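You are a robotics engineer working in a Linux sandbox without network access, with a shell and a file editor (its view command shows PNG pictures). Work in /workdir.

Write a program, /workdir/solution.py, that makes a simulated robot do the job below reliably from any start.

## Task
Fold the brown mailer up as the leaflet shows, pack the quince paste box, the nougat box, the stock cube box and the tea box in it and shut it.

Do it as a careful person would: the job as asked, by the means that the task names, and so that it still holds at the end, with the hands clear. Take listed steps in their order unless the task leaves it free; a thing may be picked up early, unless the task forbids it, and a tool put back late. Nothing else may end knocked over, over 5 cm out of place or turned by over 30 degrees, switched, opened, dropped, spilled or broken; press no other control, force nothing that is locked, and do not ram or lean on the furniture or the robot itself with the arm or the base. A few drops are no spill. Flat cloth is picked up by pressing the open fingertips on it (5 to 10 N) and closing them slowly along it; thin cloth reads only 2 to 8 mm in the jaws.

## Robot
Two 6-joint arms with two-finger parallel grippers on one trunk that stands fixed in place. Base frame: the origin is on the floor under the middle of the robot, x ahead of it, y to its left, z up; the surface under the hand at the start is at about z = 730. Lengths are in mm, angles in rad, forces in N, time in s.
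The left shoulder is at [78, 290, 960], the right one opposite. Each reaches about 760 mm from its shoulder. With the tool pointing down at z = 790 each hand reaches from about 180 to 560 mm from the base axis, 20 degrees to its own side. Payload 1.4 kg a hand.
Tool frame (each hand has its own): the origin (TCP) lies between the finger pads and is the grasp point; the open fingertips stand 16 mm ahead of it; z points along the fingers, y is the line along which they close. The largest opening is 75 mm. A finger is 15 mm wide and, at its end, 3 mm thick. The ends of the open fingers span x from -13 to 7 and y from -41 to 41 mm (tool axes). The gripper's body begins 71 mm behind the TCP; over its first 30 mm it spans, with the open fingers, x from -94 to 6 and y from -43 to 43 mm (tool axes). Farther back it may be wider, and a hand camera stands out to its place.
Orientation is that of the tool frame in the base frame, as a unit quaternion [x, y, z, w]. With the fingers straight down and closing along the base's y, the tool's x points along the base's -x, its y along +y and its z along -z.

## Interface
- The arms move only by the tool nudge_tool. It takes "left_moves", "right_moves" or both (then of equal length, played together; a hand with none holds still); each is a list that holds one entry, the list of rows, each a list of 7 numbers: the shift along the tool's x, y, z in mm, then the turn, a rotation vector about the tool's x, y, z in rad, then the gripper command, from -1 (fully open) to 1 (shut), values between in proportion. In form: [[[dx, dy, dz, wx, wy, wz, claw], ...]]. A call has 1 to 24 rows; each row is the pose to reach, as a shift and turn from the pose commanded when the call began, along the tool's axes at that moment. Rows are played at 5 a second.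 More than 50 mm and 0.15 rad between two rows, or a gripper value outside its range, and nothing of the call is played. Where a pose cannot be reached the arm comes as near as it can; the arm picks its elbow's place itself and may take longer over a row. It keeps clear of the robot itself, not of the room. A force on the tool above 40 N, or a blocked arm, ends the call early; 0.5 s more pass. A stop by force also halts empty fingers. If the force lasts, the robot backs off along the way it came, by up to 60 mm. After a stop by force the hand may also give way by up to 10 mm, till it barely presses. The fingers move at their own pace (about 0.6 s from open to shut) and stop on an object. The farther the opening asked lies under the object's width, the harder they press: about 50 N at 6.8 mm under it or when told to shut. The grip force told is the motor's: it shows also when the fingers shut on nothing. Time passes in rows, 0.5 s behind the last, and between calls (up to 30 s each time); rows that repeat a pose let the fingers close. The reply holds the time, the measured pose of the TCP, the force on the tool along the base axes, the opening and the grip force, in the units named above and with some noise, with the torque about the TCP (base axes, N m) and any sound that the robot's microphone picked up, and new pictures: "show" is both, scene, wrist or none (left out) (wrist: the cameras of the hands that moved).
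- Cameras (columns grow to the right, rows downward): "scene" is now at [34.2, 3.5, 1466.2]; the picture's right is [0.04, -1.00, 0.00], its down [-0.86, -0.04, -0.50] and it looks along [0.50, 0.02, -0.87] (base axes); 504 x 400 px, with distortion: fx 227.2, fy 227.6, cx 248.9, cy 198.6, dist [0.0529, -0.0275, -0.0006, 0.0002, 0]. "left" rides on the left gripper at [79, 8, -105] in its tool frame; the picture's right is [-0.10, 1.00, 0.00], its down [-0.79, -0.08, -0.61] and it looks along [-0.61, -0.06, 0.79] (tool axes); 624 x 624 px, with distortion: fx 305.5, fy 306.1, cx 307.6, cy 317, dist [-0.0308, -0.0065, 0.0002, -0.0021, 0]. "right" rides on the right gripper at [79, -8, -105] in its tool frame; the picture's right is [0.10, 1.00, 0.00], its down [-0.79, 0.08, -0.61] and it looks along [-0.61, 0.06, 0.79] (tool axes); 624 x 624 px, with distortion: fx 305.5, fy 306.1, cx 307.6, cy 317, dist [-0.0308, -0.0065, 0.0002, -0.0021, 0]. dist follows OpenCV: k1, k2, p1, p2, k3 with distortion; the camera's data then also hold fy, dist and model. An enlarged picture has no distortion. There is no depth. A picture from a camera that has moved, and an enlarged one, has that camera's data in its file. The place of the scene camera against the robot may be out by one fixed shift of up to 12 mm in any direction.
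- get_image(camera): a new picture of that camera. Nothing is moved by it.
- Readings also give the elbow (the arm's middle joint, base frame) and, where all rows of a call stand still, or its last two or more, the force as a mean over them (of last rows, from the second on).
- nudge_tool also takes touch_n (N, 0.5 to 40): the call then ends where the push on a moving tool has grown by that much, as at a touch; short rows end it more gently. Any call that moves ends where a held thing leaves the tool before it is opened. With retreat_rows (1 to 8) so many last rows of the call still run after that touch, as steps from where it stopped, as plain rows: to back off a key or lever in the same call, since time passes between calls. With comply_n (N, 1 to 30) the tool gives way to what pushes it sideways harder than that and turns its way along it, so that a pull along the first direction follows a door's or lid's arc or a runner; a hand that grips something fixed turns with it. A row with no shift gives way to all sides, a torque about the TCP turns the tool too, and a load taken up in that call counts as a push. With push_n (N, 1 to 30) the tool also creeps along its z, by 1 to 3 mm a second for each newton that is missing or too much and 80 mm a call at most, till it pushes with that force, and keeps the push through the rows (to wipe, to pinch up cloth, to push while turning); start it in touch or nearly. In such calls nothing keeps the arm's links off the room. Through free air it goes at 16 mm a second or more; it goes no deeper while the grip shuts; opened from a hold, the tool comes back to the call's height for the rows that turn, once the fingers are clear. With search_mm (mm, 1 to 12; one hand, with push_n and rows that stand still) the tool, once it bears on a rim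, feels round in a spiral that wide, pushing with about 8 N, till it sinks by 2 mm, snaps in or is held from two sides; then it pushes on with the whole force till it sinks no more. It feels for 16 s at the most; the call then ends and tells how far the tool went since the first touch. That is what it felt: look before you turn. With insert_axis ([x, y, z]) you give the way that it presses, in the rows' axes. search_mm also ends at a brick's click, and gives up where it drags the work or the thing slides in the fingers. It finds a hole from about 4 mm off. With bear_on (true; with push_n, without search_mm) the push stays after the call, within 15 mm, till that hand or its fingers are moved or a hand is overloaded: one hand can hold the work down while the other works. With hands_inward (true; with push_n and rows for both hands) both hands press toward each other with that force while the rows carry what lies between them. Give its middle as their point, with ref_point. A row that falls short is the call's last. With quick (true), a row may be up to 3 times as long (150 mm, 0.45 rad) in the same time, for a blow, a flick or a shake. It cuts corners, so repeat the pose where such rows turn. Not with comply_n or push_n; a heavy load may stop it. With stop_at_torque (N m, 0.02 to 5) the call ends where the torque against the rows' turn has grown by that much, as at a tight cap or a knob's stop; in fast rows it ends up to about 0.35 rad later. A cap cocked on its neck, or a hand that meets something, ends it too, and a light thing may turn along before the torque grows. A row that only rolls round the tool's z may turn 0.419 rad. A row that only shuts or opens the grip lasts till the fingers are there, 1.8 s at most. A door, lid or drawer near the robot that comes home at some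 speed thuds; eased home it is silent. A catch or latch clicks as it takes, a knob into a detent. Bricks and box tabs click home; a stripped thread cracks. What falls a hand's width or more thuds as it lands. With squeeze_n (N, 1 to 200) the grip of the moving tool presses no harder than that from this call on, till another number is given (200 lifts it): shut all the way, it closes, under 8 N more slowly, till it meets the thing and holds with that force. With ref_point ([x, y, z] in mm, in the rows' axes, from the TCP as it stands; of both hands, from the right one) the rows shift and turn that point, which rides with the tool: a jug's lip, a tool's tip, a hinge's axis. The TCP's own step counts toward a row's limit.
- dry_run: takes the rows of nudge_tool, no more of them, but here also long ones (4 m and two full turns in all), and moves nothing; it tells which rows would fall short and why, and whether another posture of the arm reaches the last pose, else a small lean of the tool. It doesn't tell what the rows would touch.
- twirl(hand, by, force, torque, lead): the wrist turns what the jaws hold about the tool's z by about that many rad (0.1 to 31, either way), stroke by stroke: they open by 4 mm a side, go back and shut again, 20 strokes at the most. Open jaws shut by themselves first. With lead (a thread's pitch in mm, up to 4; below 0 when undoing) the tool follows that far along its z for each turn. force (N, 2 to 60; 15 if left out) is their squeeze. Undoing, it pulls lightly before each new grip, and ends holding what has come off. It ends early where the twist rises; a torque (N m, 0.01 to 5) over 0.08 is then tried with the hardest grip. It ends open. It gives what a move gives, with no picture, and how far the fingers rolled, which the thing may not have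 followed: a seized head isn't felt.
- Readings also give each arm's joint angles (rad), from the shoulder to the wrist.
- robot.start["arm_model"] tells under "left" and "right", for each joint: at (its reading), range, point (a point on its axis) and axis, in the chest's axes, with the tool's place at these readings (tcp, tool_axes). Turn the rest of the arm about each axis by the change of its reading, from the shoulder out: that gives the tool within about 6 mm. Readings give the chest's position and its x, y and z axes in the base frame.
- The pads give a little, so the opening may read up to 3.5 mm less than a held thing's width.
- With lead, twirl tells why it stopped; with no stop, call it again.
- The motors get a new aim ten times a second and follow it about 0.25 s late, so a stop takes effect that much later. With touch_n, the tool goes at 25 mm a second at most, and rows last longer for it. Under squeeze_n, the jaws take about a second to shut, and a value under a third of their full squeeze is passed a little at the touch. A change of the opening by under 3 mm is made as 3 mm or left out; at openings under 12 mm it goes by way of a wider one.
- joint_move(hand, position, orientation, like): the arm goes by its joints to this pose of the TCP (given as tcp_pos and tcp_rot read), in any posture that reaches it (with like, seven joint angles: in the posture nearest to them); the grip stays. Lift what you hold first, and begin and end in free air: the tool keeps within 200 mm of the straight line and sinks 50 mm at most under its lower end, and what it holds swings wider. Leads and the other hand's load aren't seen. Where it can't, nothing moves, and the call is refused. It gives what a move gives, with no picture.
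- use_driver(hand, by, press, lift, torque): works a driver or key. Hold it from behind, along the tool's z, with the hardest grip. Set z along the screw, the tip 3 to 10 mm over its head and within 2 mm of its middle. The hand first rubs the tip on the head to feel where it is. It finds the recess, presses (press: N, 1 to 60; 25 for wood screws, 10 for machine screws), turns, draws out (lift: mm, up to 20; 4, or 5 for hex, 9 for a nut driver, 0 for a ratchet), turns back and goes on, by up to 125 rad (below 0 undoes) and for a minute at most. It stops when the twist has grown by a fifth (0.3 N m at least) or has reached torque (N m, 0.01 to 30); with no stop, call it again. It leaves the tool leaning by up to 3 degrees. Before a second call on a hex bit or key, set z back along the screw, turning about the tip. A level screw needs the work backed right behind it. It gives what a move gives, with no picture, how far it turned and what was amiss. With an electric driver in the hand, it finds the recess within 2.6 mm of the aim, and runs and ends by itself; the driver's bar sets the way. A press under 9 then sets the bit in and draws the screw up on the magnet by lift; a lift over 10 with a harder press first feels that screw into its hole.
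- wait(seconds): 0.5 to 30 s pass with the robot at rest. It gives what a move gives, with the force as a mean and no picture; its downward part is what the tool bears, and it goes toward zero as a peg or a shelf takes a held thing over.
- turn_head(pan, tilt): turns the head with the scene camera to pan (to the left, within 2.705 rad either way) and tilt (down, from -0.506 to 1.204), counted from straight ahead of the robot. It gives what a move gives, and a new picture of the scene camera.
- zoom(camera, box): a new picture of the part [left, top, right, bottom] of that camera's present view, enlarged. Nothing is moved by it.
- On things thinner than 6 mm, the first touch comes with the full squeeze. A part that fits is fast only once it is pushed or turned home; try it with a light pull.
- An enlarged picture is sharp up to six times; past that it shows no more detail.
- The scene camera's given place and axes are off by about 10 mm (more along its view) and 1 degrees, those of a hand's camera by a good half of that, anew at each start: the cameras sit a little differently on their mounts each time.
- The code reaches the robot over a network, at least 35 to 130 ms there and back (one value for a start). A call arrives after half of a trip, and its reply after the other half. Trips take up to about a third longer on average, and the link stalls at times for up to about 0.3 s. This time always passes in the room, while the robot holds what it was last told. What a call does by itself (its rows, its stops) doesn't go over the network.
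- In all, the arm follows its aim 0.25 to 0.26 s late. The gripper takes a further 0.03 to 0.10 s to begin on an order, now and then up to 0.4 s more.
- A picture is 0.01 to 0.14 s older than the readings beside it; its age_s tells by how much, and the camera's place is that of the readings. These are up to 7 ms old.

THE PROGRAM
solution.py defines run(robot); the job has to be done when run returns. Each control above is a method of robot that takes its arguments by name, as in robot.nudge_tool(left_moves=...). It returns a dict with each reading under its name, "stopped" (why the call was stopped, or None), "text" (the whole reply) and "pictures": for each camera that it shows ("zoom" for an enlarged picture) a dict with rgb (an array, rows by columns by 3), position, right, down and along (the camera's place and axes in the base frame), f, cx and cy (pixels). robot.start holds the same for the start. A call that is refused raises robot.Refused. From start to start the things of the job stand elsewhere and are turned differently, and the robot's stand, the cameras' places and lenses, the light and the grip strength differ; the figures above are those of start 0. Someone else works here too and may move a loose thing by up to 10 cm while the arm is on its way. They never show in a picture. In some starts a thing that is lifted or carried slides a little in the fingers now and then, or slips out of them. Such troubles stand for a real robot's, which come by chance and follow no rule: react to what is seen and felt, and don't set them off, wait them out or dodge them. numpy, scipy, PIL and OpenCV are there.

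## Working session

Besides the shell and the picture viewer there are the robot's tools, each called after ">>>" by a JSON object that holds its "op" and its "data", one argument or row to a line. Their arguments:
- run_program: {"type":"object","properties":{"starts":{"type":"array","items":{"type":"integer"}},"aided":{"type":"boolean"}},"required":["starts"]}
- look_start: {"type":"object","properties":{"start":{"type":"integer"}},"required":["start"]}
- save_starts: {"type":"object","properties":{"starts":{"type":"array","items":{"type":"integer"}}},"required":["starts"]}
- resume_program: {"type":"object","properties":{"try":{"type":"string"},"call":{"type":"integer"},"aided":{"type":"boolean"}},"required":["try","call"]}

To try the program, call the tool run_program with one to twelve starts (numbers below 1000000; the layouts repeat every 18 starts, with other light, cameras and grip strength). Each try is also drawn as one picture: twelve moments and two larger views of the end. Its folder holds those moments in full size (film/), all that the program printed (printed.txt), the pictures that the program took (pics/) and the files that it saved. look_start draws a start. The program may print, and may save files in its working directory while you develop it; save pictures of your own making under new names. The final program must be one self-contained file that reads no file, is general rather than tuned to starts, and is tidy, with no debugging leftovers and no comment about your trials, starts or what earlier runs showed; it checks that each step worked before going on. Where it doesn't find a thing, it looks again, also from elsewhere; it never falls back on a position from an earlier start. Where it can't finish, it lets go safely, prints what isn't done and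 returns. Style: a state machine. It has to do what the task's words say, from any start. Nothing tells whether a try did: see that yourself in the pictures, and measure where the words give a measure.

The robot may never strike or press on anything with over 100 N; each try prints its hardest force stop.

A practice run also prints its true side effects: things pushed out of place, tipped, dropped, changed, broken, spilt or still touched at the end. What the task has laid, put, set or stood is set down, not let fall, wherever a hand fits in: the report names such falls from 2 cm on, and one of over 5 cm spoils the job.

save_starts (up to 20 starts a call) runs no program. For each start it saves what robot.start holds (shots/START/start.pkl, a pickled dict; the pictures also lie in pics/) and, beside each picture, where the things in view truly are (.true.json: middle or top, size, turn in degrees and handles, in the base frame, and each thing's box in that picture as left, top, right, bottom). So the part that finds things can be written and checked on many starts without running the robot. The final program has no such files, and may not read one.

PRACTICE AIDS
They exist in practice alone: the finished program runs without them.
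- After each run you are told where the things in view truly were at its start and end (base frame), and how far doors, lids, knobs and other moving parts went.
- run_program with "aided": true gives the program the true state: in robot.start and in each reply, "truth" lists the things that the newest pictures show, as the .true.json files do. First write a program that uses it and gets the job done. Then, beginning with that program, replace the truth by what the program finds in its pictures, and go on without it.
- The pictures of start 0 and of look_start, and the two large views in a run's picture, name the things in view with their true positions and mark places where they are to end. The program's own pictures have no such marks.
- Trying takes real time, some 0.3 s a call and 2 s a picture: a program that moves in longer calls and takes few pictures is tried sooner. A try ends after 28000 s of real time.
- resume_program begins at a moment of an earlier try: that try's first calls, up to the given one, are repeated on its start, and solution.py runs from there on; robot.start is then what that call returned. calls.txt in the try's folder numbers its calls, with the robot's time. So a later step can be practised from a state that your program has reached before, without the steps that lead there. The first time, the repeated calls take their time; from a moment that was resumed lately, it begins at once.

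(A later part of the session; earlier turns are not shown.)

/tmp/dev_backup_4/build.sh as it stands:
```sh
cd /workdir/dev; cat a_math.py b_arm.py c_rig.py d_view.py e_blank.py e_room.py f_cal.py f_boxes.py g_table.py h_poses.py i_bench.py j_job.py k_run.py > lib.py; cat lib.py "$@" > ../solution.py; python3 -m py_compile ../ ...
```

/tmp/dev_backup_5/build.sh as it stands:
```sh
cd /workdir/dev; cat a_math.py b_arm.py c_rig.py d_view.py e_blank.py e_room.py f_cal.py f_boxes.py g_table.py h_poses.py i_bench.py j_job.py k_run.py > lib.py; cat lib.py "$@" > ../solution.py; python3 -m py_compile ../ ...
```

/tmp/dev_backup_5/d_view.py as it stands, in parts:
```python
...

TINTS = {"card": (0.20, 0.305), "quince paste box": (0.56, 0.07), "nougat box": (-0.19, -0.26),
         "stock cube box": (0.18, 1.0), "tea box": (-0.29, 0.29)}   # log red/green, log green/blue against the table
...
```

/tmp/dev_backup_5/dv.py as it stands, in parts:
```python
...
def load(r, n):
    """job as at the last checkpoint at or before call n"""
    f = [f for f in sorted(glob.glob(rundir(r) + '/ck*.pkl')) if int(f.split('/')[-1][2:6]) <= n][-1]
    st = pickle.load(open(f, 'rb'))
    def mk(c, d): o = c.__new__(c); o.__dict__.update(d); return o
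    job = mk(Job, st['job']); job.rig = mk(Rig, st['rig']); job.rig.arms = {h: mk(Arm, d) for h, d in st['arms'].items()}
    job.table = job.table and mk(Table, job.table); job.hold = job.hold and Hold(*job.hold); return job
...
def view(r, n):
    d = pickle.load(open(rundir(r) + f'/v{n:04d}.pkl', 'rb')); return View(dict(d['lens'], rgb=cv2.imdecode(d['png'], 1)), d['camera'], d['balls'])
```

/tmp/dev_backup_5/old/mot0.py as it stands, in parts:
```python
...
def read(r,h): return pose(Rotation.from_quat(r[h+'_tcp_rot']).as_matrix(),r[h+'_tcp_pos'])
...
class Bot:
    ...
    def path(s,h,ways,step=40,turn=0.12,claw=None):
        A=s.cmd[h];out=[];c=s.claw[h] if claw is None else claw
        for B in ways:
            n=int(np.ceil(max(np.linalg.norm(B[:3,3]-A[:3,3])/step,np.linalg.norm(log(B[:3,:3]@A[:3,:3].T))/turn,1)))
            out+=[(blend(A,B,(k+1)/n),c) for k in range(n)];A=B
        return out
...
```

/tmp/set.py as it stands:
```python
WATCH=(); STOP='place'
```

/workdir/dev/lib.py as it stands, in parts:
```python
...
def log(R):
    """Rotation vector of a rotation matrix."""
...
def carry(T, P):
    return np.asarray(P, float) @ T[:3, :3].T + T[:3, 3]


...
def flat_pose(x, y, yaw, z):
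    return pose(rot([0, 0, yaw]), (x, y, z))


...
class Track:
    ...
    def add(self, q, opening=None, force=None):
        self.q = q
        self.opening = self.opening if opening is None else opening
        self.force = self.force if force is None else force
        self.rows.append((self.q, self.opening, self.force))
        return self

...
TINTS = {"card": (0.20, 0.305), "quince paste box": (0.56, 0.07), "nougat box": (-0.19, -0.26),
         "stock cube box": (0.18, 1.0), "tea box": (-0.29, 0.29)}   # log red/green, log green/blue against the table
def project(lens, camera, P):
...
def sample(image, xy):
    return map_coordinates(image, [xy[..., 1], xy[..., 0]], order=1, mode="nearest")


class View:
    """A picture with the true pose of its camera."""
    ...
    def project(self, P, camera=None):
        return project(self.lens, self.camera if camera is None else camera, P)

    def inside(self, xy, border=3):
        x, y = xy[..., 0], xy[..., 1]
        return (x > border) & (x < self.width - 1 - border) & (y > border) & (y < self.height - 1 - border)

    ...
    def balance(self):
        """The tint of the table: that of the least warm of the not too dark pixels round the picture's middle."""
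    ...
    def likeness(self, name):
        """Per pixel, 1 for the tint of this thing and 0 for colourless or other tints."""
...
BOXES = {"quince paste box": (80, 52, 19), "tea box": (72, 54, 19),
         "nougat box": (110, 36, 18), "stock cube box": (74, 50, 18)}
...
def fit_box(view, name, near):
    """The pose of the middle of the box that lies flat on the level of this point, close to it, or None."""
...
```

View /tmp/m.png

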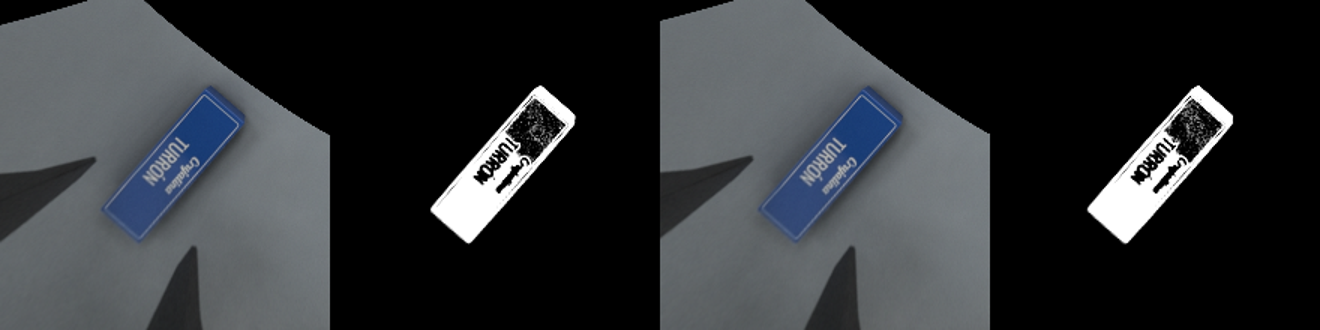

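```bash
cd /workdir/dev; cat > t2.py <<'EOF'
from dv import *
import re
out = {n: [] for n in BOXES}
for d in sorted(glob.glob('/workdir/runs/1[4-8]*_start*')):
    if not os.path.exists(d + '/log.txt') or not os.path.exists(d + '/ck0000_survey.pkl'): continue
    run = d.split('/')[-1]; L = open(d + '/log.txt').read(); seen = set()
    try: job = load(run, 60)
    except Exception as e: continue
    for n, name, x, y, yaw in re.findall(r'\[(\d+)\]   fit_box (\D+ box) \(array\(\[ *([-\d.]+), *([-\d.]+), *739[. \d]*\]\), ([-\d.]+)\)', L):
        if not os.path.exists(d + f'/v{int(n):04d}.pkl'): continue
        v = view(run, int(n)); wrist = v.camera[2, 3] < 1300
        if (name, wrist) in seen: continue
        seen.add((name, wrist))
        if wrist: v.white = job.rig.white['left' if float(y) > 0 else 'right']
        l, w, h = BOXES[name]; box = flat_pose(float(x), float(y), math.radians(float(yaw)), 730 + h)
        P = carry(box, [(a * l, b * w, 0) for a in np.linspace(-.42, .42, 22) for b in np.linspace(-.3, .3, 8)])
        xy = v.project(P); xy = xy[v.inside(xy)]
        c = np.stack([sample(v.chroma[..., i], xy) for i in (0, 1)], 1) - v.balance()
        out[name].append((run, wrist, c, sample(v.likeness(name), xy).mean()))
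pickle.dump(out, open('/tmp/tints.pkl', 'wb'))
img = np.full((900, 900, 3), 255, 'u1'); px = lambda c: (int(400 + c[0] * 250), int(560 - c[1] * 250))
g = np.stack(np.meshgrid((np.arange(900) - 400) / 250, (560 - np.arange(900)) / 250), -1).astype('f4')
V = View.__new__(View); V.chroma = g; V.white = np.zeros(2)
for n in TINTS: img[V.likeness(n) > .5] -= np.array([30, 30, 30], 'u1')
for n, col in zip(BOXES, ((200, 0, 0), (0, 150, 0), (0, 0, 220), (200, 160, 0))):
    for run, wrist, c, s in out[n]:
        for p in c: cv2.circle(img, px(p), 0 if wrist else 1, col if wrist else (0, 0, 0), -1)
    print(n, len(out[n]), sorted((round(s, 2), r[-3:], w) for r, w, c, s in out[n])[:6])
cv2.circle(img, px((0, 0)), 4, (255, 0, 255), -1); Image.fromarray(img).save('/tmp/m.png')
EOF
python3 t2.py
```

```text
quince paste box 68 [(np.float32(0.76), '205', np.False_), (np.float32(0.77), '217', np.False_), (np.float32(0.78), '104', np.False_), (np.float32(0.78), '206', np.False_), (np.float32(0.78), '222', np.False_), (np.float32(0.78), '223', np.True_)]
tea box 69 [(np.float32(0.81), 't85', np.True_), (np.float32(0.83), '206', np.False_), (np.float32(0.83), 't88', np.False_), (np.float32(0.84), '222', np.False_), (np.float32(0.84), '224', np.False_), (np.float32(0.84), 't82', np.False_)]
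nougat box 67 [(np.float32(0.55), '226', np.True_), (np.float32(0.57), '208', np.True_), (np.float32(0.58), '223', np.True_), (np.float32(0.59), 't80', np.True_), (np.float32(0.6), 't82', np.True_), (np.float32(0.61), '200', np.True_)]
stock cube box 68 [(np.float32(0.84), '207', np.False_), (np.float32(0.85), '202', np.False_), (np.float32(0.85), '204', np.False_), (np.float32(0.85), '217', np.False_), (np.float32(0.85), 't75', np.False_), (np.float32(0.85), 't91', np.False_)]
```

View /tmp/m.png

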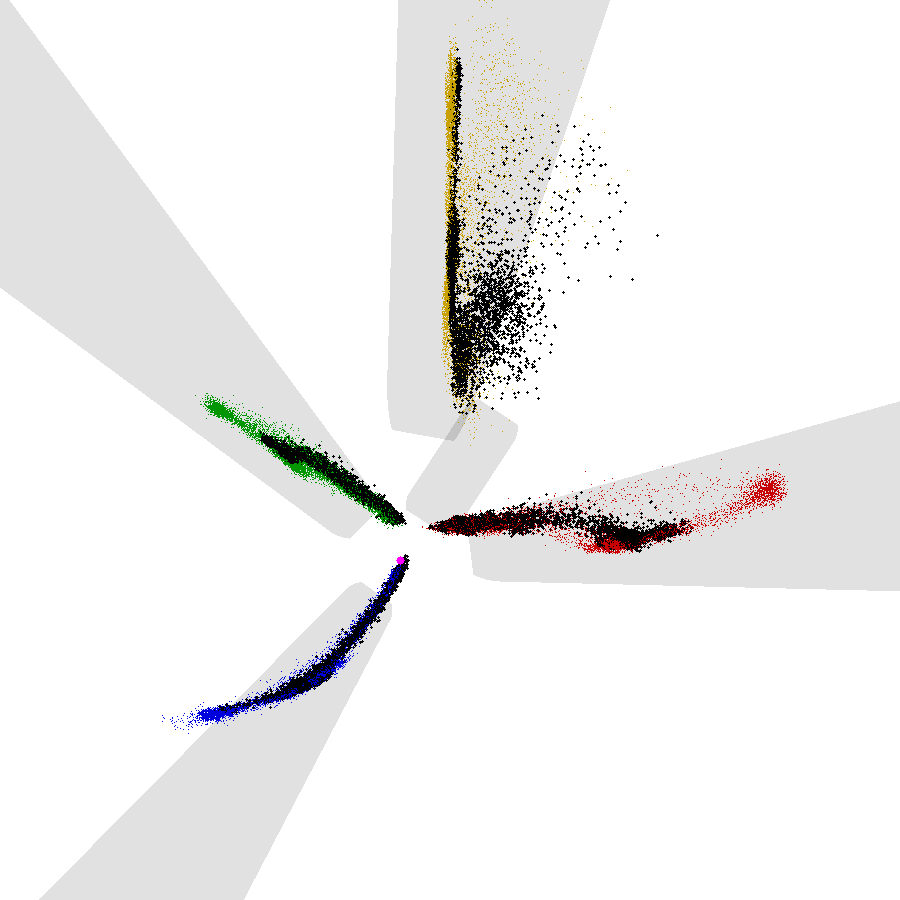

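```bash
cd /workdir/dev; cat > t2.py <<'EOF'
from dv import *
import lib
out = pickle.load(open('/tmp/tints.pkl', 'rb')); V = View.__new__(View); V.white = np.zeros(2)
for tint in ((-0.19, -0.26), (-0.21, -0.245), (-0.22, -0.24), (-0.225, -0.23), (-0.235, -0.22)):
    TINTS['nougat box'] = tint; r = {True: [], False: []}
    for run, wrist, c, s in out['nougat box']:
        V.chroma = c[np.linalg.norm(c, axis=1) > 0.25].astype('f4'); r[bool(wrist)].append((V.likeness('nougat box') > .5).mean())
    print(tint, 'wrist', np.sort(r[True])[:3], np.mean(r[True]).round(3), 'scene', np.sort(r[False])[:3], np.mean(r[False]).round(3))
EOF
python3 t2.py
```

```text
(-0.19, -0.26) wrist [0.6  0.62 0.64] 0.777 scene [0.94 0.95 0.98] 0.996
(-0.21, -0.245) wrist [0.84 0.91 0.99] 0.991 scene [1. 1. 1.] 1.0
(-0.22, -0.24) wrist [0.97 0.98 1.  ] 0.999 scene [1. 1. 1.] 1.0
(-0.225, -0.23) wrist [0.99 0.99 0.99] 0.999 scene [0.99 1.   1.  ] 1.0
(-0.235, -0.22) wrist [0.78 0.96 0.96] 0.987 scene [0.97 0.99 0.99] 0.999
```

```bash
cd /workdir/dev; sed -i 's/"nougat box": (-0.19, -0.26)/"nougat box": (-0.22, -0.24)/' d_view.py; sh build.sh; cat > t2.py <<'EOF'
from dv import *
import re, lib
_ls = lib.least_squares
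def ls(*a, **k):
    r = _ls(*a, **k); ALL.append(r); return r
lib.least_squares = ls
res = {}
for d in sorted(glob.glob('/workdir/runs/1[5-8]*_start*')):
    if not os.path.exists(d + '/log.txt') or not os.path.exists(d + '/ck0000_survey.pkl'): continue
    run = d.split('/')[-1]; L = open(d + '/log.txt').read(); job = load(run, 60); seen = Counter()
    for n, name, x, y in re.findall(r'\[(\d+)\]   fit_box (\D+ box) .*true \[([-\d.]+), ([-\d.]+), 739', L):
        if not os.path.exists(d + f'/v{int(n):04d}.pkl'): continue
        v = view(run, int(n)); wrist = bool(v.camera[2, 3] < 1300); seen[name, wrist] += 1
        if not wrist and seen[name, wrist] > 1: continue
        if wrist: v.white = job.rig.white['left' if float(y) > 0 else 'right']
        ALL = []; r = fit_box(v, name, np.array([float(x), float(y), 730]))
        q = np.percentile(np.abs(min(ALL, key=lambda f: f.cost).fun), 70) if ALL else 99
        res.setdefault((name, wrist), []).append((round(float(q), 1), run[-8:] + ':' + n))
for k, r in res.items(): print(k, len(r), np.median([x[0] for x in r]), sorted(r)[::-1][:4])
EOF
time python3 t2.py
```

```text
('quince paste box', False) 23 0.3 [(0.5, 'start220:31'), (0.5, 'start219:32'), (0.5, 'start203:30'), (0.4, 'start221:30')]
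('tea box', False) 23 0.3 [(0.5, 'start229:32'), (0.5, 'start207:34'), (0.5, 'start200:31'), (0.4, 'start222:31')]
('nougat box', False) 23 0.3 [(0.5, 'start222:33'), (0.4, 'start229:34'), (0.4, 'start221:34'), (0.4, 'start218:33')]
('stock cube box', False) 23 0.4 [(0.6, 'start217:37'), (0.6, 'start202:38'), (0.4, 'start229:36'), (0.4, 'start224:37')]
('quince paste box', True) 45 0.4 [(0.8, 'start229:37'), (0.6, 'start218:250'), (0.6, 'start208:244'), (0.6, 'start205:39')]
('tea box', True) 44 0.4 [(0.7, 'start215:53'), (0.6, 'start223:256'), (0.6, 'start222:51'), (0.6, 'start210:245')]
('nougat box', True) 48 0.5 [(0.8, 'start221:297'), (0.8, 'start208:297'), (0.8, 'start203:67'), (0.7, 'start215:306')]
('stock cube box', True) 43 0.4 [(0.8, 'start202:84'), (0.7, 'start206:282'), (0.6, 'start219:245'), (0.6, 'start218:81')]
real	0m17.174s
user	0m16.467s
sys	0m0.876s
```

```bash
cd /workdir/dev; echo "WATCH=()" > /tmp/set.py; sh build.sh z_dev.py /tmp/set.py
```

```text
(no output)
```

>>> {"op": "run_program", "data": {
  "starts": [228,232,233,234,235,236,237,238],
  "aided": true
}}

```text
start 228: the program ran to its end; ended at 186 s after 120 calls; force stops 0; side effects: ob nougat is still touched; picture: runs/182_start228/film.png
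truly, at the start (base frame, mm): brown mailer middle [519.0, 24.0, 732.0], turned 49.0 degrees; quince paste box middle [614.0, 389.0, 739.0], turned 148.0 degrees; brown mailer inside top [516.0, 26.0, 733.0], turned 49.0 degrees; nougat box middle [420.0, -191.0, 739.0], turned -179.0 degrees; stock cube box middle [472.0, 487.0, 739.0], turned 33.0 degrees; tea box middle [624.0, -183.0, 739.0], turned -166.0 degrees; brown mailer left back ear middle [378.0, -12.0, 732.0], turned to 0.0 degrees (shut 90.0, open 0.0); brown mailer tuck flap middle [332.0, 187.0, 731.0], turned to 0.0 degrees (shut 90.0, open 0.0); brown mailer left lid wing middle [321.0, 54.0, 732.0], turned to 0.0 degrees (shut 90.0, open 0.0); brown mailer left inner wall middle [394.0, -120.0, 732.0], turned to 0.0 degrees (shut 90.0, open 0.0); brown mailer left wall top middle [415.0, -96.0, 732.0], turned to 0.0 degrees (shut 90.0, open 0.0); brown mailer lid middle [392.0, 134.0, 732.0], turned to 0.0 degrees (shut 90.0, open 0.0); brown mailer left outer wall middle [436.0, -72.0, 732.0], turned to 0.0 degrees (shut 90.0, open 0.0); brown mailer right lid wing middle [462.0, 216.0, 732.0], turned to 0.0 degrees (shut 90.0, open 0.0); brown mailer back wall middle [455.0, 80.0, 732.0], turned to -0.0 degrees (shut 90.0, open 0.0); brown mailer left front ear middle [504.0, -122.0, 732.0], turned to -0.0 degrees (shut 90.0, open 0.0)
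truly, at the end (base frame, mm): brown mailer middle [520.0, 25.0, 732.0], turned 49.0 degrees; quince paste box middle [346.0, 437.0, 739.0], turned -180.0 degrees; brown mailer inside top [517.0, 28.0, 733.0], turned 49.0 degrees; nougat box middle [423.0, -190.0, 739.0], turned -179.0 degrees; stock cube box middle [472.0, 487.0, 739.0], turned 33.0 degrees; tea box middle [355.0, -435.0, 739.0], turned -179.0 degrees; brown mailer left inner wall middle [394.0, -118.0, 732.0], turned to -0.0 degrees (shut 90.0, open 0.0); brown mailer left wall top middle [415.0, -94.0, 732.0], turned to -0.1 degrees (shut 90.0, open 0.0); brown mailer left front ear middle [504.0, -120.0, 732.0], turned to -0.0 degrees (shut 90.0, open 0.0); brown mailer left outer wall middle [436.0, -70.0, 732.0], turned to 0.0 degrees (shut 90.0, open 0.0); brown mailer left back ear middle [378.0, -10.0, 732.0], turned to 0.0 degrees (shut 90.0, open 0.0); brown mailer front wall middle [583.0, -30.0, 732.0], turned to 0.1 degrees (shut 90.0, open 0.0); brown mailer left lid wing middle [321.0, 56.0, 732.0], turned to -0.0 degrees (shut 90.0, open 0.0); brown mailer back wall middle [455.0, 81.0, 732.0], turned to -0.1 degrees (shut 90.0, open 0.0); brown mailer lid middle [393.0, 136.0, 732.0], turned to 0.0 degrees (shut 90.0, open 0.0); brown mailer right front ear middle [661.0, 61.0, 732.0], turned to 0.0 degrees (shut 90.0, open 0.0)
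truly, parts that move: brown mailer left back ear turns from 90 (shut) to 0 (open) degrees: 0 at the start, 0 to 0 on the way, 0 at the end; brown mailer tuck flap turns from 90 (shut) to 0 (open) degrees: 0 at the start, 0 to 0 on the way, 0 at the end; brown mailer left lid wing turns from 90 (shut) to 0 (open) degrees: 0 at the start, 0 to 0 on the way, -0 at the end; brown mailer left inner wall turns from 90 (shut) to 0 (open) degrees: 0 at the start, 0 to 0 on the way, -0 at the end; brown mailer left wall top turns from 90 (shut) to 0 (open) degrees: 0 at the start, -0.1 to 0 on the way, -0.1 at the end; brown mailer lid turns from 90 (shut) to 0 (open) degrees: 0 at the start, 0 to 0 on the way, 0 at the end; brown mailer left outer wall turns from 90 (shut) to 0 (open) degrees: 0 at the start, 0 to 0 on the way, 0 at the end; brown mailer right lid wing turns from 90 (shut) to 0 (open) degrees: 0 at the start, 0 to 0 on the way, 0 at the end
!! 71 clear the box has landed on something clear:1759,put_aside:1750,lay_down:1544,set_down:1582
clear: the box has landed on something
!! 78 recover the box has landed on something recover:2361,stop_work:2350,free:1444,set_down:1582
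recover: the box has landed on something
!! 85 recover the box has landed on something recover:2361,stop_work:2350,free:1444,set_down:1582
recover: the box has landed on something
!! 92 recover the box has landed on something recover:2361,stop_work:2350,free:1444,set_down:1582
recover: the box has landed on something
!! 99 recover the box has landed on something recover:2361,stop_work:2350,free:1444,set_down:1582
recover: the box has landed on something
!! 106 recover the box has landed on something recover:2361,stop_work:2350,free:1444,set_down:1582
recover: the box has landed on something
letting go: the box has landed on something
letting go: the box has landed on something
Stopped at the step 'clear'. Not done: folding the mailer up, packing the quince paste box, packing the tea box, packing the stock cube box, packing the nougat box, shutting the mailer.

start 232: the program ran to its end; ended at 776 s after 369 calls; force stops 0; side effects: none; picture: runs/182_start232/film.png
truly, at the start (base frame, mm): brown mailer middle [432.0, -38.0, 731.0], turned -119.0 degrees; quince paste box middle [570.0, 236.0, 739.0], turned -119.0 degrees; brown mailer inside top [435.0, -40.0, 733.0], turned -119.0 degrees; nougat box middle [372.0, -340.0, 739.0], turned 75.0 degrees; stock cube box middle [353.0, 344.0, 739.0], turned 148.0 degrees; tea box middle [536.0, -314.0, 739.0], turned -48.0 degrees; brown mailer left front ear middle [417.0, 107.0, 731.0], turned to -0.0 degrees (shut 90.0, open 0.0); brown mailer front wall middle [358.0, 3.0, 731.0], turned to 0.0 degrees (shut 90.0, open 0.0); brown mailer left outer wall middle [494.0, 72.0, 731.0], turned to -0.0 degrees (shut 90.0, open 0.0); brown mailer left wall top middle [509.0, 100.0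, 731.0], turned to 0.0 degrees (shut 90.0, open 0.0); brown mailer left inner wall middle [524.0, 128.0, 731.0], turned to 0.0 degrees (shut 90.0, open 0.0); brown mailer left back ear middle [563.0, 25.0, 731.0], turned to 0.0 degrees (shut 90.0, open 0.0); brown mailer right front ear middle [300.0, -102.0, 731.0], turned to -0.0 degrees (shut 90.0, open 0.0); brown mailer back wall middle [506.0, -80.0, 731.0], turned to -0.0 degrees (shut 90.0, open 0.0); brown mailer right outer wall middle [370.0, -149.0, 731.0], turned to -0.0 degrees (shut 90.0, open 0.0); brown mailer left lid wing middle [632.0, -27.0, 731.0], turned to 0.0 degrees (shut 90.0, open 0.0)
truly, at the end (base frame, mm): brown mailer middle [399.0, -4.0, 731.0], turned -93.0 degrees; stock cube box middle [428.0, -18.0, 761.0], turned 87.0 degrees; brown mailer right wall top middle [395.0, -99.0, 788.0], turned to 92.1 degrees (shut 90.0, open 0.0); brown mailer left wall top middle [404.0, 91.0, 789.0], turned to 90.4 degrees (shut 90.0, open 0.0); brown mailer right front ear middle [363.0, -97.0, 759.0], turned to 89.5 degrees (shut 90.0, open 0.0); brown mailer right outer wall middle [395.0, -102.0, 760.0], turned to 89.5 degrees (shut 90.0, open 0.0); brown mailer left front ear middle [372.0, 93.0, 759.0], turned to 89.5 degrees (shut 90.0, open 0.0); brown mailer left outer wall middle [404.0, 95.0, 760.0], turned to 89.5 degrees (shut 90.0, open 0.0); brown mailer right inner wall middle [395.0, -95.0, 760.0], turned to 87.2 degrees (shut 90.0, open 0.0); brown mailer right lid wing middle [395.0, -91.0, 765.0], turned to 88.9 degrees (shut 90.0, open 0.0); brown mailer left inner wall middle [404.0, 88.0, 760.0], turned to 88.9 degrees (shut 90.0, open 0.0); brown mailer left lid wing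 middle [404.0, 84.0, 765.0], turned to 88.9 degrees (shut 90.0, open 0.0)
truly, parts that move: brown mailer left front ear turns from 90 (shut) to 0 (open) degrees: -0 at the start, -0 to 92.8 on the way, 89.5 at the end; brown mailer front wall turns from 90 (shut) to 0 (open) degrees: 0 at the start, -3.8 to 120.9 on the way, 89.1 at the end; brown mailer left outer wall turns from 90 (shut) to 0 (open) degrees: -0 at the start, -2.4 to 90.6 on the way, 89.5 at the end; brown mailer left wall top turns from 90 (shut) to 0 (open) degrees: 0 at the start, 0 to 93.4 on the way, 90.4 at the end; brown mailer left inner wall turns from 90 (shut) to 0 (open) degrees: 0 at the start, 0 to 99.1 on the way, 88.9 at the end; brown mailer left back ear turns from 90 (shut) to 0 (open) degrees: 0 at the start, 0 to 91.5 on the way, 89.5 at the end; brown mailer right front ear turns from 90 (shut) to 0 (open) degrees: -0 at the start, -0 to 90.3 on the way, 89.5 at the end; brown mailer back wall turns from 90 (shut) to 0 (open) degrees: -0 at the start, -0 to 139.3 on the way, 91.3 at the end
The mailer is folded, packed and shut.

start 233: the program ran to its end; ended at 767 s after 373 calls; force stops 0; side effects: none; picture: runs/182_start233/film.png
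truly, at the start (base frame, mm): brown mailer middle [317.0, 74.0, 731.0], turned -79.0 degrees; quince paste box middle [451.0, 347.0, 739.0], turned -64.0 degrees; brown mailer inside top [321.0, 75.0, 733.0], turned -79.0 degrees; nougat box middle [286.0, -312.0, 739.0], turned 72.0 degrees; stock cube box middle [260.0, 424.0, 739.0], turned 1.0 degrees; tea box middle [490.0, -204.0, 739.0], turned -142.0 degrees; brown mailer left inner wall middle [282.0, 261.0, 731.0], turned to 0.0 degrees (shut 90.0, open 0.0); brown mailer left wall top middle [288.0, 230.0, 731.0], turned to 0.0 degrees (shut 90.0, open 0.0); brown mailer right wall top middle [347.0, -82.0, 731.0], turned to 0.0 degrees (shut 90.0, open 0.0); brown mailer right inner wall middle [353.0, -113.0, 731.0], turned to 0.0 degrees (shut 90.0, open 0.0); brown mailer right outer wall middle [341.0, -51.0, 731.0], turned to -0.0 degrees (shut 90.0, open 0.0); brown mailer left outer wall middle [294.0, 199.0, 731.0], turned to -0.0 degrees (shut 90.0, open 0.0); brown mailer right front ear middle [257.0, -59.0, 731.0], turned to -0.0 degrees (shut 90.0, open 0.0); brown mailer left back ear middle [377.0, 207.0, 731.0], turned to 0.0 degrees (shut 90.0, open 0.0); brown mailer left front ear middle [213.0, 176.0, 731.0], turned to -0.0 degrees (shut 90.0, open 0.0); brown mailer right back ear middle [422.0, -28.0, 731.0], turned to 0.0 degrees (shut 90.0, open 0.0)
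truly, at the end (base frame, mm): brown mailer middle [399.0, 2.0, 731.0], turned -93.0 degrees; stock cube box middle [427.0, -10.0, 761.0], turned -93.0 degrees; brown mailer right wall top middle [394.0, -93.0, 788.0], turned to 92.3 degrees (shut 90.0, open 0.0); brown mailer right front ear middle [362.0, -91.0, 759.0], turned to 89.5 degrees (shut 90.0, open 0.0); brown mailer left wall top middle [404.0, 97.0, 788.0], turned to 91.3 degrees (shut 90.0, open 0.0); brown mailer right outer wall middle [393.0, -96.0, 760.0], turned to 89.5 degrees (shut 90.0, open 0.0); brown mailer right inner wall middle [394.0, -89.0, 760.0], turned to 86.9 degrees (shut 90.0, open 0.0); brown mailer right lid wing middle [394.0, -85.0, 765.0], turned to 88.9 degrees (shut 90.0, open 0.0); brown mailer left outer wall middle [404.0, 100.0, 760.0], turned to 89.5 degrees (shut 90.0, open 0.0); brown mailer left inner wall middle [404.0, 93.0, 760.0], turned to 88.0 degrees (shut 90.0, open 0.0)
truly, parts that move: brown mailer left inner wall turns from 90 (shut) to 0 (open) degrees: 0 at the start, 0 to 102.5 on the way, 88 at the end; brown mailer left wall top turns from 90 (shut) to 0 (open) degrees: 0 at the start, 0 to 92.9 on the way, 91.3 at the end; brown mailer right wall top turns from 90 (shut) to 0 (open) degrees: 0 at the start, -2.9 to 98.4 on the way, 92.3 at the end; brown mailer right inner wall turns from 90 (shut) to 0 (open) degrees: 0 at the start, 0 to 104.3 on the way, 86.9 at the end; brown mailer right outer wall turns from 90 (shut) to 0 (open) degrees: -0 at the start, -13 to 90.5 on the way, 89.5 at the end; brown mailer left outer wall turns from 90 (shut) to 0 (open) degrees: -0 at the start, -2.2 to 90.6 on the way, 89.5 at the end; brown mailer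 right front ear turns from 90 (shut) to 0 (open) degrees: -0 at the start, -0 to 90.8 on the way, 89.5 at the end; brown mailer left back ear turns from 90 (shut) to 0 (open) degrees: 0 at the start, 0 to 91.4 on the way, 89.5 at the end
The mailer is folded, packed and shut.

start 234: the program ran to its end; ended at 782 s after 374 calls; force stops 0; side effects: none; picture: runs/182_start234/film.png
truly, at the start (base frame, mm): brown mailer middle [421.0, 82.0, 731.0], turned -114.0 degrees; quince paste box middle [622.0, 265.0, 739.0], turned 128.0 degrees; brown mailer inside top [425.0, 80.0, 733.0], turned -114.0 degrees; nougat box middle [327.0, -226.0, 739.0], turned -121.0 degrees; stock cube box middle [480.0, 389.0, 739.0], turned 26.0 degrees; tea box middle [563.0, -260.0, 739.0], turned 83.0 degrees; brown mailer right wall top middle [357.0, -64.0, 731.0], turned to 0.0 degrees (shut 90.0, open 0.0); brown mailer right inner wall middle [344.0, -92.0, 731.0], turned to 0.0 degrees (shut 90.0, open 0.0); brown mailer right outer wall middle [370.0, -34.0, 731.0], turned to -0.0 degrees (shut 90.0, open 0.0); brown mailer right front ear middle [296.0, 6.0, 731.0], turned to -0.0 degrees (shut 90.0, open 0.0); brown mailer right back ear middle [449.0, -62.0, 731.0], turned to 0.0 degrees (shut 90.0, open 0.0); brown mailer front wall middle [343.0, 116.0, 731.0], turned to 0.0 degrees (shut 90.0, open 0.0); brown mailer left front ear middle [393.0, 225.0, 731.0], turned to -0.0 degrees (shut 90.0, open 0.0); brown mailer right lid wing middle [532.0, -85.0, 731.0], turned to 0.0 degrees (shut 90.0, open 0.0); brown mailer back wall middle [499.0, 47.0, 731.0], turned to -0.0 degrees (shut 90.0, open 0.0); brown mailer left outer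 wall middle [472.0, 198.0, 731.0], turned to -0.0 degrees (shut 90.0, open 0.0)
truly, at the end (base frame, mm): brown mailer middle [410.0, 7.0, 731.0], turned -92.0 degrees; stock cube box middle [439.0, -2.0, 761.0], turned -92.0 degrees; brown mailer right wall top middle [408.0, -88.0, 788.0], turned to 92.5 degrees (shut 90.0, open 0.0); brown mailer left wall top middle [413.0, 102.0, 788.0], turned to 91.9 degrees (shut 90.0, open 0.0); brown mailer right front ear middle [376.0, -87.0, 759.0], turned to 89.5 degrees (shut 90.0, open 0.0); brown mailer left front ear middle [381.0, 103.0, 759.0], turned to 89.5 degrees (shut 90.0, open 0.0); brown mailer right outer wall middle [407.0, -92.0, 760.0], turned to 89.5 degrees (shut 90.0, open 0.0); brown mailer left outer wall middle [413.0, 105.0, 760.0], turned to 89.5 degrees (shut 90.0, open 0.0); brown mailer right inner wall middle [408.0, -84.0, 760.0], turned to 86.8 degrees (shut 90.0, open 0.0); brown mailer right lid wing middle [408.0, -80.0, 765.0], turned to 88.9 degrees (shut 90.0, open 0.0); brown mailer left inner wall middle [413.0, 98.0, 760.0], turned to 87.4 degrees (shut 90.0, open 0.0); brown mailer left lid wing middle [413.0, 94.0, 765.0], turned to 89.7 degrees (shut 90.0, open 0.0)
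truly, parts that move: brown mailer right wall top turns from 90 (shut) to 0 (open) degrees: 0 at the start, -0.1 to 98.3 on the way, 92.5 at the end; brown mailer right inner wall turns from 90 (shut) to 0 (open) degrees: 0 at the start, -0.1 to 109.9 on the way, 86.8 at the end; brown mailer right outer wall turns from 90 (shut) to 0 (open) degrees: -0 at the start, -1.1 to 90.4 on the way, 89.5 at the end; brown mailer right front ear turns from 90 (shut) to 0 (open) degrees: -0 at the start, -0 to 90.6 on the way, 89.5 at the end; brown mailer right back ear turns from 90 (shut) to 0 (open) degrees: 0 at the start, -95.1 to 159.5 on the way, 89.5 at the end; brown mailer front wall turns from 90 (shut) to 0 (open) degrees: 0 at the start, -3.5 to 120.7 on the way, 89.1 at the end; brown mailer left front ear turns from 90 (shut) to 0 (open) degrees: -0 at the start, -0 to 93 on the way, 89.5 at the end; brown mailer right lid wing turns from 90 (shut) to 0 (open) degrees: 0 at the start, -2.2 to 163.6 on the way, 88.9 at the end
The mailer is folded, packed and shut.

start 235: the program ran to its end; ended at 1188 s after 582 calls; force stops 1, the hardest at 40 N; side effects: none; picture: runs/182_start235/film.png
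truly, at the start (base frame, mm): brown mailer middle [349.0, -27.0, 731.0], turned -55.0 degrees; quince paste box middle [424.0, 272.0, 739.0], turned -38.0 degrees; brown mailer inside top [353.0, -24.0, 733.0], turned -55.0 degrees; nougat box middle [302.0, -346.0, 739.0], turned -103.0 degrees; stock cube box middle [314.0, 303.0, 739.0], turned 126.0 degrees; tea box middle [489.0, -282.0, 739.0], turned 179.0 degrees; brown mailer left back ear middle [348.0, 119.0, 731.0], turned to 0.0 degrees (shut 90.0, open 0.0); brown mailer left outer wall middle [276.0, 77.0, 731.0], turned to -0.0 degrees (shut 90.0, open 0.0); brown mailer left wall top middle [257.0, 103.0, 731.0], turned to 0.0 degrees (shut 90.0, open 0.0); brown mailer left inner wall middle [239.0, 128.0, 731.0], turned to 0.0 degrees (shut 90.0, open 0.0); brown mailer left lid wing middle [425.0, 159.0, 731.0], turned to 0.0 degrees (shut 90.0, open 0.0); brown mailer left front ear middle [212.0, 22.0, 731.0], turned to -0.0 degrees (shut 90.0, open 0.0); brown mailer back wall middle [419.0, 23.0, 731.0], turned to -0.0 degrees (shut 90.0, open 0.0); brown mailer lid middle [487.0, 71.0, 731.0], turned to -0.0 degrees (shut 90.0, open 0.0); brown mailer right front ear middle [351.0, -173.0, 731.0], turned to -0.0 degrees (shut 90.0, open 0.0); brown mailer front wall middle [280.0, -76.0, 731.0], turned to 0.0 degrees (shut 90.0, open 0.0)
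truly, at the end (base frame, mm): brown mailer middle [362.0, -3.0, 731.0], turned -74.0 degrees; quince paste box middle [357.0, 30.0, 742.0], turned 16.0 degrees; brown mailer inside top [366.0, -2.0, 733.0], turned -74.0 degrees; nougat box middle [346.0, -5.0, 761.0], turned -77.0 degrees; stock cube box middle [390.0, 6.0, 761.0], turned -74.0 degrees; tea box middle [379.0, -34.0, 742.0], turned -163.0 degrees; brown mailer right wall top middle [388.0, -95.0, 788.0], turned to 90.7 degrees (shut 90.0, open 0.0); brown mailer right lid wing middle [383.0, -88.0, 803.0], turned to 91.0 degrees (shut 90.0, open 0.0); brown mailer left wall top middle [336.0, 88.0, 788.0], turned to 91.7 degrees (shut 90.0, open 0.0); brown mailer left lid wing middle [335.0, 79.0, 803.0], turned to 89.7 degrees (shut 90.0, open 0.0); brown mailer right outer wall middle [389.0, -98.0, 760.0], turned to 89.5 degrees (shut 90.0, open 0.0); brown mailer left outer wall middle [335.0, 91.0, 760.0], turned to 89.5 degrees (shut 90.0, open 0.0); brown mailer right inner wall middle [387.0, -91.0, 760.0], turned to 88.6 degrees (shut 90.0, open 0.0); brown mailer left inner wall middle [337.0, 84.0, 760.0], turned to 87.6 degrees (shut 90.0, open 0.0); brown mailer left front ear middle [306.0, 79.0, 759.0], turned to 89.5 degrees (shut 90.0, open 0.0)
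truly, parts that move: brown mailer left back ear turns from 90 (shut) to 0 (open) degrees: 0 at the start, -96.5 to 158.9 on the way, 89.5 at the end; brown mailer left outer wall turns from 90 (shut) to 0 (open) degrees: -0 at the start, -3.8 to 90.4 on the way, 89.5 at the end; brown mailer left wall top turns from 90 (shut) to 0 (open) degrees: 0 at the start, -0.4 to 98.4 on the way, 91.7 at the end; brown mailer left inner wall turns from 90 (shut) to 0 (open) degrees: 0 at the start, -0.2 to 98.1 on the way, 87.6 at the end; brown mailer left lid wing turns from 90 (shut) to 0 (open) degrees: 0 at the start, -2.9 to 165.8 on the way, 89.7 at the end; brown mailer left front ear turns from 90 (shut) to 0 (open) degrees: -0 at the start, -0 to 90 on the way, 89.5 at the end; brown mailer back wall turns from 90 (shut) to 0 (open) degrees: -0 at the start, -0.1 to 138.1 on the way, 91.3 at the end; brown mailer lid turns from 90 (shut) to 0 (open) degrees: -0 at the start, -3 to 88.7 on the way, 54.6 at the end
!! 379 shut the lid does not stay shut shut:2320,press_down:2336
shut: the lid does not stay shut
!! 410 shut the lid does not stay shut shut:2320,press_down:2336
shut: the lid does not stay shut
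!! 427 catch_lid the right hand cannot reach [324. -16. 909.] catch_lid:2302,approach:1430,reach:1385,joints_for:251
catch_lid: the right hand cannot reach [324. -16. 909.]
!! 445 catch_lid the right hand cannot reach [321. -17. 909.] catch_lid:2302,approach:1430,reach:1385,joints_for:251
catch_lid: the right hand cannot reach [321. -17. 909.]
!! 463 catch_lid the right hand cannot reach [321. -18. 911.] catch_lid:2302,approach:1430,reach:1385,joints_for:251
catch_lid: the right hand cannot reach [321. -18. 911.]
!! 495 shut the lid does not stay shut shut:2320,press_down:2336
shut: the lid does not stay shut
!! 526 shut the lid does not stay shut shut:2320,press_down:2336
shut: the lid does not stay shut
!! 543 catch_lid the right hand cannot reach [308. -23. 909.] catch_lid:2302,approach:1430,reach:1385,joints_for:251
catch_lid: the right hand cannot reach [308. -23. 909.]
!! 575 shut the lid does not stay shut shut:2320,press_down:2336
shut: the lid does not stay shut
Stopped at the step 'shut'. Not done: shutting the mailer.

start 236: the program ran to its end; ended at 765 s after 367 calls; force stops 0; side effects: none; picture: runs/182_start236/film.png
truly, at the start (base frame, mm): brown mailer middle [437.0, -49.0, 731.0], turned -47.0 degrees; quince paste box middle [552.0, 295.0, 739.0], turned 179.0 degrees; brown mailer inside top [440.0, -46.0, 733.0], turned -47.0 degrees; nougat box middle [373.0, -368.0, 739.0], turned 141.0 degrees; stock cube box middle [420.0, 352.0, 739.0], turned -148.0 degrees; tea box middle [556.0, -388.0, 739.0], turned -171.0 degrees; brown mailer left inner wall middle [306.0, 89.0, 731.0], turned to 0.0 degrees (shut 90.0, open 0.0); brown mailer left wall top middle [328.0, 67.0, 731.0], turned to 0.0 degrees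 (shut 90.0, open 0.0); brown mailer front wall middle [375.0, -107.0, 731.0], turned to 0.0 degrees (shut 90.0, open 0.0); brown mailer left outer wall middle [350.0, 43.0, 731.0], turned to -0.0 degrees (shut 90.0, open 0.0); brown mailer left back ear middle [415.0, 96.0, 731.0], turned to 0.0 degrees (shut 90.0, open 0.0); brown mailer right front ear middle [458.0, -193.0, 731.0], turned to -0.0 degrees (shut 90.0, open 0.0); brown mailer left front ear middle [294.0, -19.0, 731.0], turned to -0.0 degrees (shut 90.0, open 0.0); brown mailer right outer wall middle [524.0, -141.0, 731.0], turned to -0.0 degrees (shut 90.0, open 0.0); brown mailer left lid wing middle [486.0, 146.0, 731.0], turned to 0.0 degrees (shut 90.0, open 0.0); brown mailer right wall top middle [546.0, -164.0, 731.0], turned to 0.0 degrees (shut 90.0, open 0.0)
truly, at the end (base frame, mm): brown mailer middle [402.0, -7.0, 731.0], turned -92.0 degrees; stock cube box middle [430.0, -15.0, 761.0], turned 88.0 degrees; brown mailer right wall top middle [398.0, -102.0, 788.0], turned to 91.4 degrees (shut 90.0, open 0.0); brown mailer right front ear middle [366.0, -101.0, 759.0], turned to 89.5 degrees (shut 90.0, open 0.0); brown mailer left wall top middle [405.0, 88.0, 788.0], turned to 92.9 degrees (shut 90.0, open 0.0); brown mailer right outer wall middle [398.0, -105.0, 760.0], turned to 89.5 degrees (shut 90.0, open 0.0); brown mailer left front ear middle [373.0, 89.0, 759.0], turned to 89.5 degrees (shut 90.0, open 0.0); brown mailer right inner wall middle [398.0, -98.0, 760.0], turned to 87.9 degrees (shut 90.0, open 0.0); brown mailer right lid wing middle [399.0, -94.0, 765.0], turned to 88.9 degrees (shut 90.0, open 0.0); brown mailer left outer wall middle [405.0, 92.0, 760.0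], turned to 89.5 degrees (shut 90.0, open 0.0); brown mailer left inner wall middle [405.0, 85.0, 760.0], turned to 86.4 degrees (shut 90.0, open 0.0)
truly, parts that move: brown mailer left inner wall turns from 90 (shut) to 0 (open) degrees: 0 at the start, 0 to 93.7 on the way, 86.4 at the end; brown mailer left wall top turns from 90 (shut) to 0 (open) degrees: 0 at the start, 0 to 98.3 on the way, 92.9 at the end; brown mailer front wall turns from 90 (shut) to 0 (open) degrees: 0 at the start, -3.5 to 121.3 on the way, 89.1 at the end; brown mailer left outer wall turns from 90 (shut) to 0 (open) degrees: -0 at the start, -0.9 to 90.4 on the way, 89.5 at the end; brown mailer left back ear turns from 90 (shut) to 0 (open) degrees: 0 at the start, -94.7 to 161.1 on the way, 89.5 at the end; brown mailer right front ear turns from 90 (shut) to 0 (open) degrees: -0 at the start, -0 to 91.2 on the way, 89.5 at the end; brown mailer left front ear turns from 90 (shut) to 0 (open) degrees: -0 at the start, -0 to 90.1 on the way, 89.5 at the end; brown mailer right outer wall turns from 90 (shut) to 0 (open) degrees: -0 at the start, -2.2 to 90.5 on the way, 89.5 at the end
The mailer is folded, packed and shut.

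start 237: the program ran to its end; ended at 744 s after 338 calls; force stops 0; side effects: none; picture: runs/182_start237/film.png
truly, at the start (base frame, mm): brown mailer middle [303.0, 139.0, 731.0], turned -120.0 degrees; quince paste box middle [483.0, 420.0, 739.0], turned 169.0 degrees; brown mailer inside top [307.0, 137.0, 733.0], turned -120.0 degrees; nougat box middle [272.0, -265.0, 739.0], turned -69.0 degrees; stock cube box middle [306.0, 436.0, 739.0], turned -131.0 degrees; tea box middle [496.0, -188.0, 739.0], turned 177.0 degrees; brown mailer left front ear middle [289.0, 284.0, 731.0], turned to -0.0 degrees (shut 90.0, open 0.0); brown mailer left outer wall middle [366.0, 249.0, 731.0], turned to -0.0 degrees (shut 90.0, open 0.0); brown mailer left wall top middle [381.0, 277.0, 731.0], turned to 0.0 degrees (shut 90.0, open 0.0); brown mailer left inner wall middle [397.0, 304.0, 731.0], turned to 0.0 degrees (shut 90.0, open 0.0); brown mailer front wall middle [229.0, 181.0, 731.0], turned to 0.0 degrees (shut 90.0, open 0.0); brown mailer left back ear middle [435.0, 202.0, 731.0], turned to 0.0 degrees (shut 90.0, open 0.0); brown mailer back wall middle [377.0, 97.0, 731.0], turned to -0.0 degrees (shut 90.0, open 0.0); brown mailer left lid wing middle [504.0, 149.0, 731.0], turned to 0.0 degrees (shut 90.0, open 0.0); brown mailer right front ear middle [171.0, 76.0, 731.0], turned to -0.0 degrees (shut 90.0, open 0.0); brown mailer right outer wall middle [240.0, 28.0, 731.0], turned to -0.0 degrees (shut 90.0, open 0.0)
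truly, at the end (base frame, mm): brown mailer middle [405.0, 0.0, 731.0], turned -92.0 degrees; stock cube box middle [434.0, -9.0, 761.0], turned 88.0 degrees; brown mailer right wall top middle [401.0, -95.0, 788.0], turned to 91.2 degrees (shut 90.0, open 0.0); brown mailer left wall top middle [409.0, 95.0, 788.0], turned to 91.8 degrees (shut 90.0, open 0.0); brown mailer right front ear middle [369.0, -94.0, 759.0], turned to 89.5 degrees (shut 90.0, open 0.0); brown mailer right outer wall middle [401.0, -98.0, 760.0], turned to 89.5 degrees (shut 90.0, open 0.0); brown mailer left outer wall middle [409.0, 99.0, 760.0], turned to 89.5 degrees (shut 90.0, open 0.0); brown mailer right inner wall middle [402.0, -91.0, 760.0], turned to 88.1 degrees (shut 90.0, open 0.0); brown mailer left inner wall middle [409.0, 91.0, 760.0], turned to 87.5 degrees (shut 90.0, open 0.0); brown mailer right lid wing middle [402.0, -87.0, 765.0], turned to 88.9 degrees (shut 90.0, open 0.0); brown mailer left lid wing middle [409.0, 87.0, 765.0], turned to 88.9 degrees (shut 90.0, open 0.0)
truly, parts that move: brown mailer left front ear turns from 90 (shut) to 0 (open) degrees: -0 at the start, -0 to 92.5 on the way, 89.5 at the end; brown mailer left outer wall turns from 90 (shut) to 0 (open) degrees: -0 at the start, -1.8 to 90.6 on the way, 89.5 at the end; brown mailer left wall top turns from 90 (shut) to 0 (open) degrees: 0 at the start, 0 to 93.2 on the way, 91.8 at the end; brown mailer left inner wall turns from 90 (shut) to 0 (open) degrees: 0 at the start, 0 to 102 on the way, 87.5 at the end; brown mailer front wall turns from 90 (shut) to 0 (open) degrees: 0 at the start, -2.6 to 121.2 on the way, 89.1 at the end; brown mailer left back ear turns from 90 (shut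) to 0 (open) degrees: 0 at the start, -1.2 to 91.7 on the way, 89.5 at the end; brown mailer back wall turns from 90 (shut) to 0 (open) degrees: -0 at the start, -0.1 to 138.2 on the way, 91.3 at the end; brown mailer left lid wing turns from 90 (shut) to 0 (open) degrees: 0 at the start, -1.2 to 162.2 on the way, 88.9 at the end
The mailer is folded, packed and shut.

start 238: the program ran to its end; ended at 797 s after 371 calls; force stops 0; side effects: none; picture: runs/182_start238/film.png
truly, at the start (base frame, mm): brown mailer middle [420.0, -18.0, 731.0], turned 135.0 degrees; quince paste box middle [510.0, 369.0, 739.0], turned 177.0 degrees; brown mailer inside top [417.0, -21.0, 733.0], turned 135.0 degrees; nougat box middle [420.0, -336.0, 739.0], turned 80.0 degrees; stock cube box middle [382.0, 404.0, 739.0], turned 110.0 degrees; tea box middle [584.0, -266.0, 739.0], turned -46.0 degrees; brown mailer right front ear middle [394.0, 126.0, 731.0], turned to -0.0 degrees (shut 90.0, open 0.0); brown mailer lid middle [300.0, -137.0, 731.0], turned to -0.0 degrees (shut 90.0, open 0.0); brown mailer back wall middle [359.0, -78.0, 731.0], turned to -0.0 degrees (shut 90.0, open 0.0); brown mailer right wall top middle [307.0, 94.0, 731.0], turned to 0.0 degrees (shut 90.0, open 0.0); brown mailer right outer wall middle [330.0, 72.0, 731.0], turned to -0.0 degrees (shut 90.0, open 0.0); brown mailer right inner wall middle [285.0, 117.0, 731.0], turned to 0.0 degrees (shut 90.0, open 0.0); brown mailer right lid wing middle [223.0, -61.0, 731.0], turned to 0.0 degrees (shut 90.0, open 0.0); brown mailer tuck flap middle [244.0, -193.0, 731.0], turned to -0.0 degrees (shut 90.0, open 0.0); brown mailer right back ear middle [276.0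, 8.0, 731.0], turned to 0.0 degrees (shut 90.0, open 0.0); brown mailer left lid wing middle [376.0, -214.0, 731.0], turned to 0.0 degrees (shut 90.0, open 0.0)
truly, at the end (base frame, mm): brown mailer middle [402.0, -4.0, 731.0], turned -91.0 degrees; stock cube box middle [431.0, -10.0, 761.0], turned -91.0 degrees; brown mailer right wall top middle [401.0, -99.0, 788.0], turned to 92.3 degrees (shut 90.0, open 0.0); brown mailer left wall top middle [404.0, 91.0, 788.0], turned to 91.7 degrees (shut 90.0, open 0.0); brown mailer right front ear middle [369.0, -98.0, 759.0], turned to 89.5 degrees (shut 90.0, open 0.0); brown mailer right outer wall middle [401.0, -102.0, 760.0], turned to 89.5 degrees (shut 90.0, open 0.0); brown mailer left outer wall middle [404.0, 95.0, 760.0], turned to 89.5 degrees (shut 90.0, open 0.0); brown mailer right inner wall middle [401.0, -95.0, 760.0], turned to 87.0 degrees (shut 90.0, open 0.0); brown mailer right lid wing middle [401.0, -91.0, 765.0], turned to 90.2 degrees (shut 90.0, open 0.0); brown mailer left inner wall middle [404.0, 88.0, 760.0], turned to 87.6 degrees (shut 90.0, open 0.0); brown mailer left lid wing middle [404.0, 84.0, 765.0], turned to 88.9 degrees (shut 90.0, open 0.0)
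truly, parts that move: brown mailer right front ear turns from 90 (shut) to 0 (open) degrees: -0 at the start, -0 to 91.2 on the way, 89.5 at the end; brown mailer lid turns from 90 (shut) to 0 (open) degrees: -0 at the start, -1.5 to 91.1 on the way, 91.1 at the end; brown mailer back wall turns from 90 (shut) to 0 (open) degrees: -0 at the start, -0.1 to 139.3 on the way, 91.3 at the end; brown mailer right wall top turns from 90 (shut) to 0 (open) degrees: 0 at the start, -0.2 to 98.4 on the way, 92.3 at the end; brown mailer right outer wall turns from 90 (shut) to 0 (open) degrees: -0 at the start, -12.3 to 90.5 on the way, 89.5 at the end; brown mailer right inner wall turns from 90 (shut) to 0 (open) degrees: 0 at the start, -0.1 to 97.1 on the way, 87 at the end; brown mailer right lid wing turns from 90 (shut) to 0 (open) degrees: 0 at the start, -3 to 164.1 on the way, 90.2 at the end; brown mailer tuck flap turns from 90 (shut) to 0 (open) degrees: -0 at the start, -1 to 136.5 on the way, 88.5 at the end
The mailer is folded, packed and shut.
```

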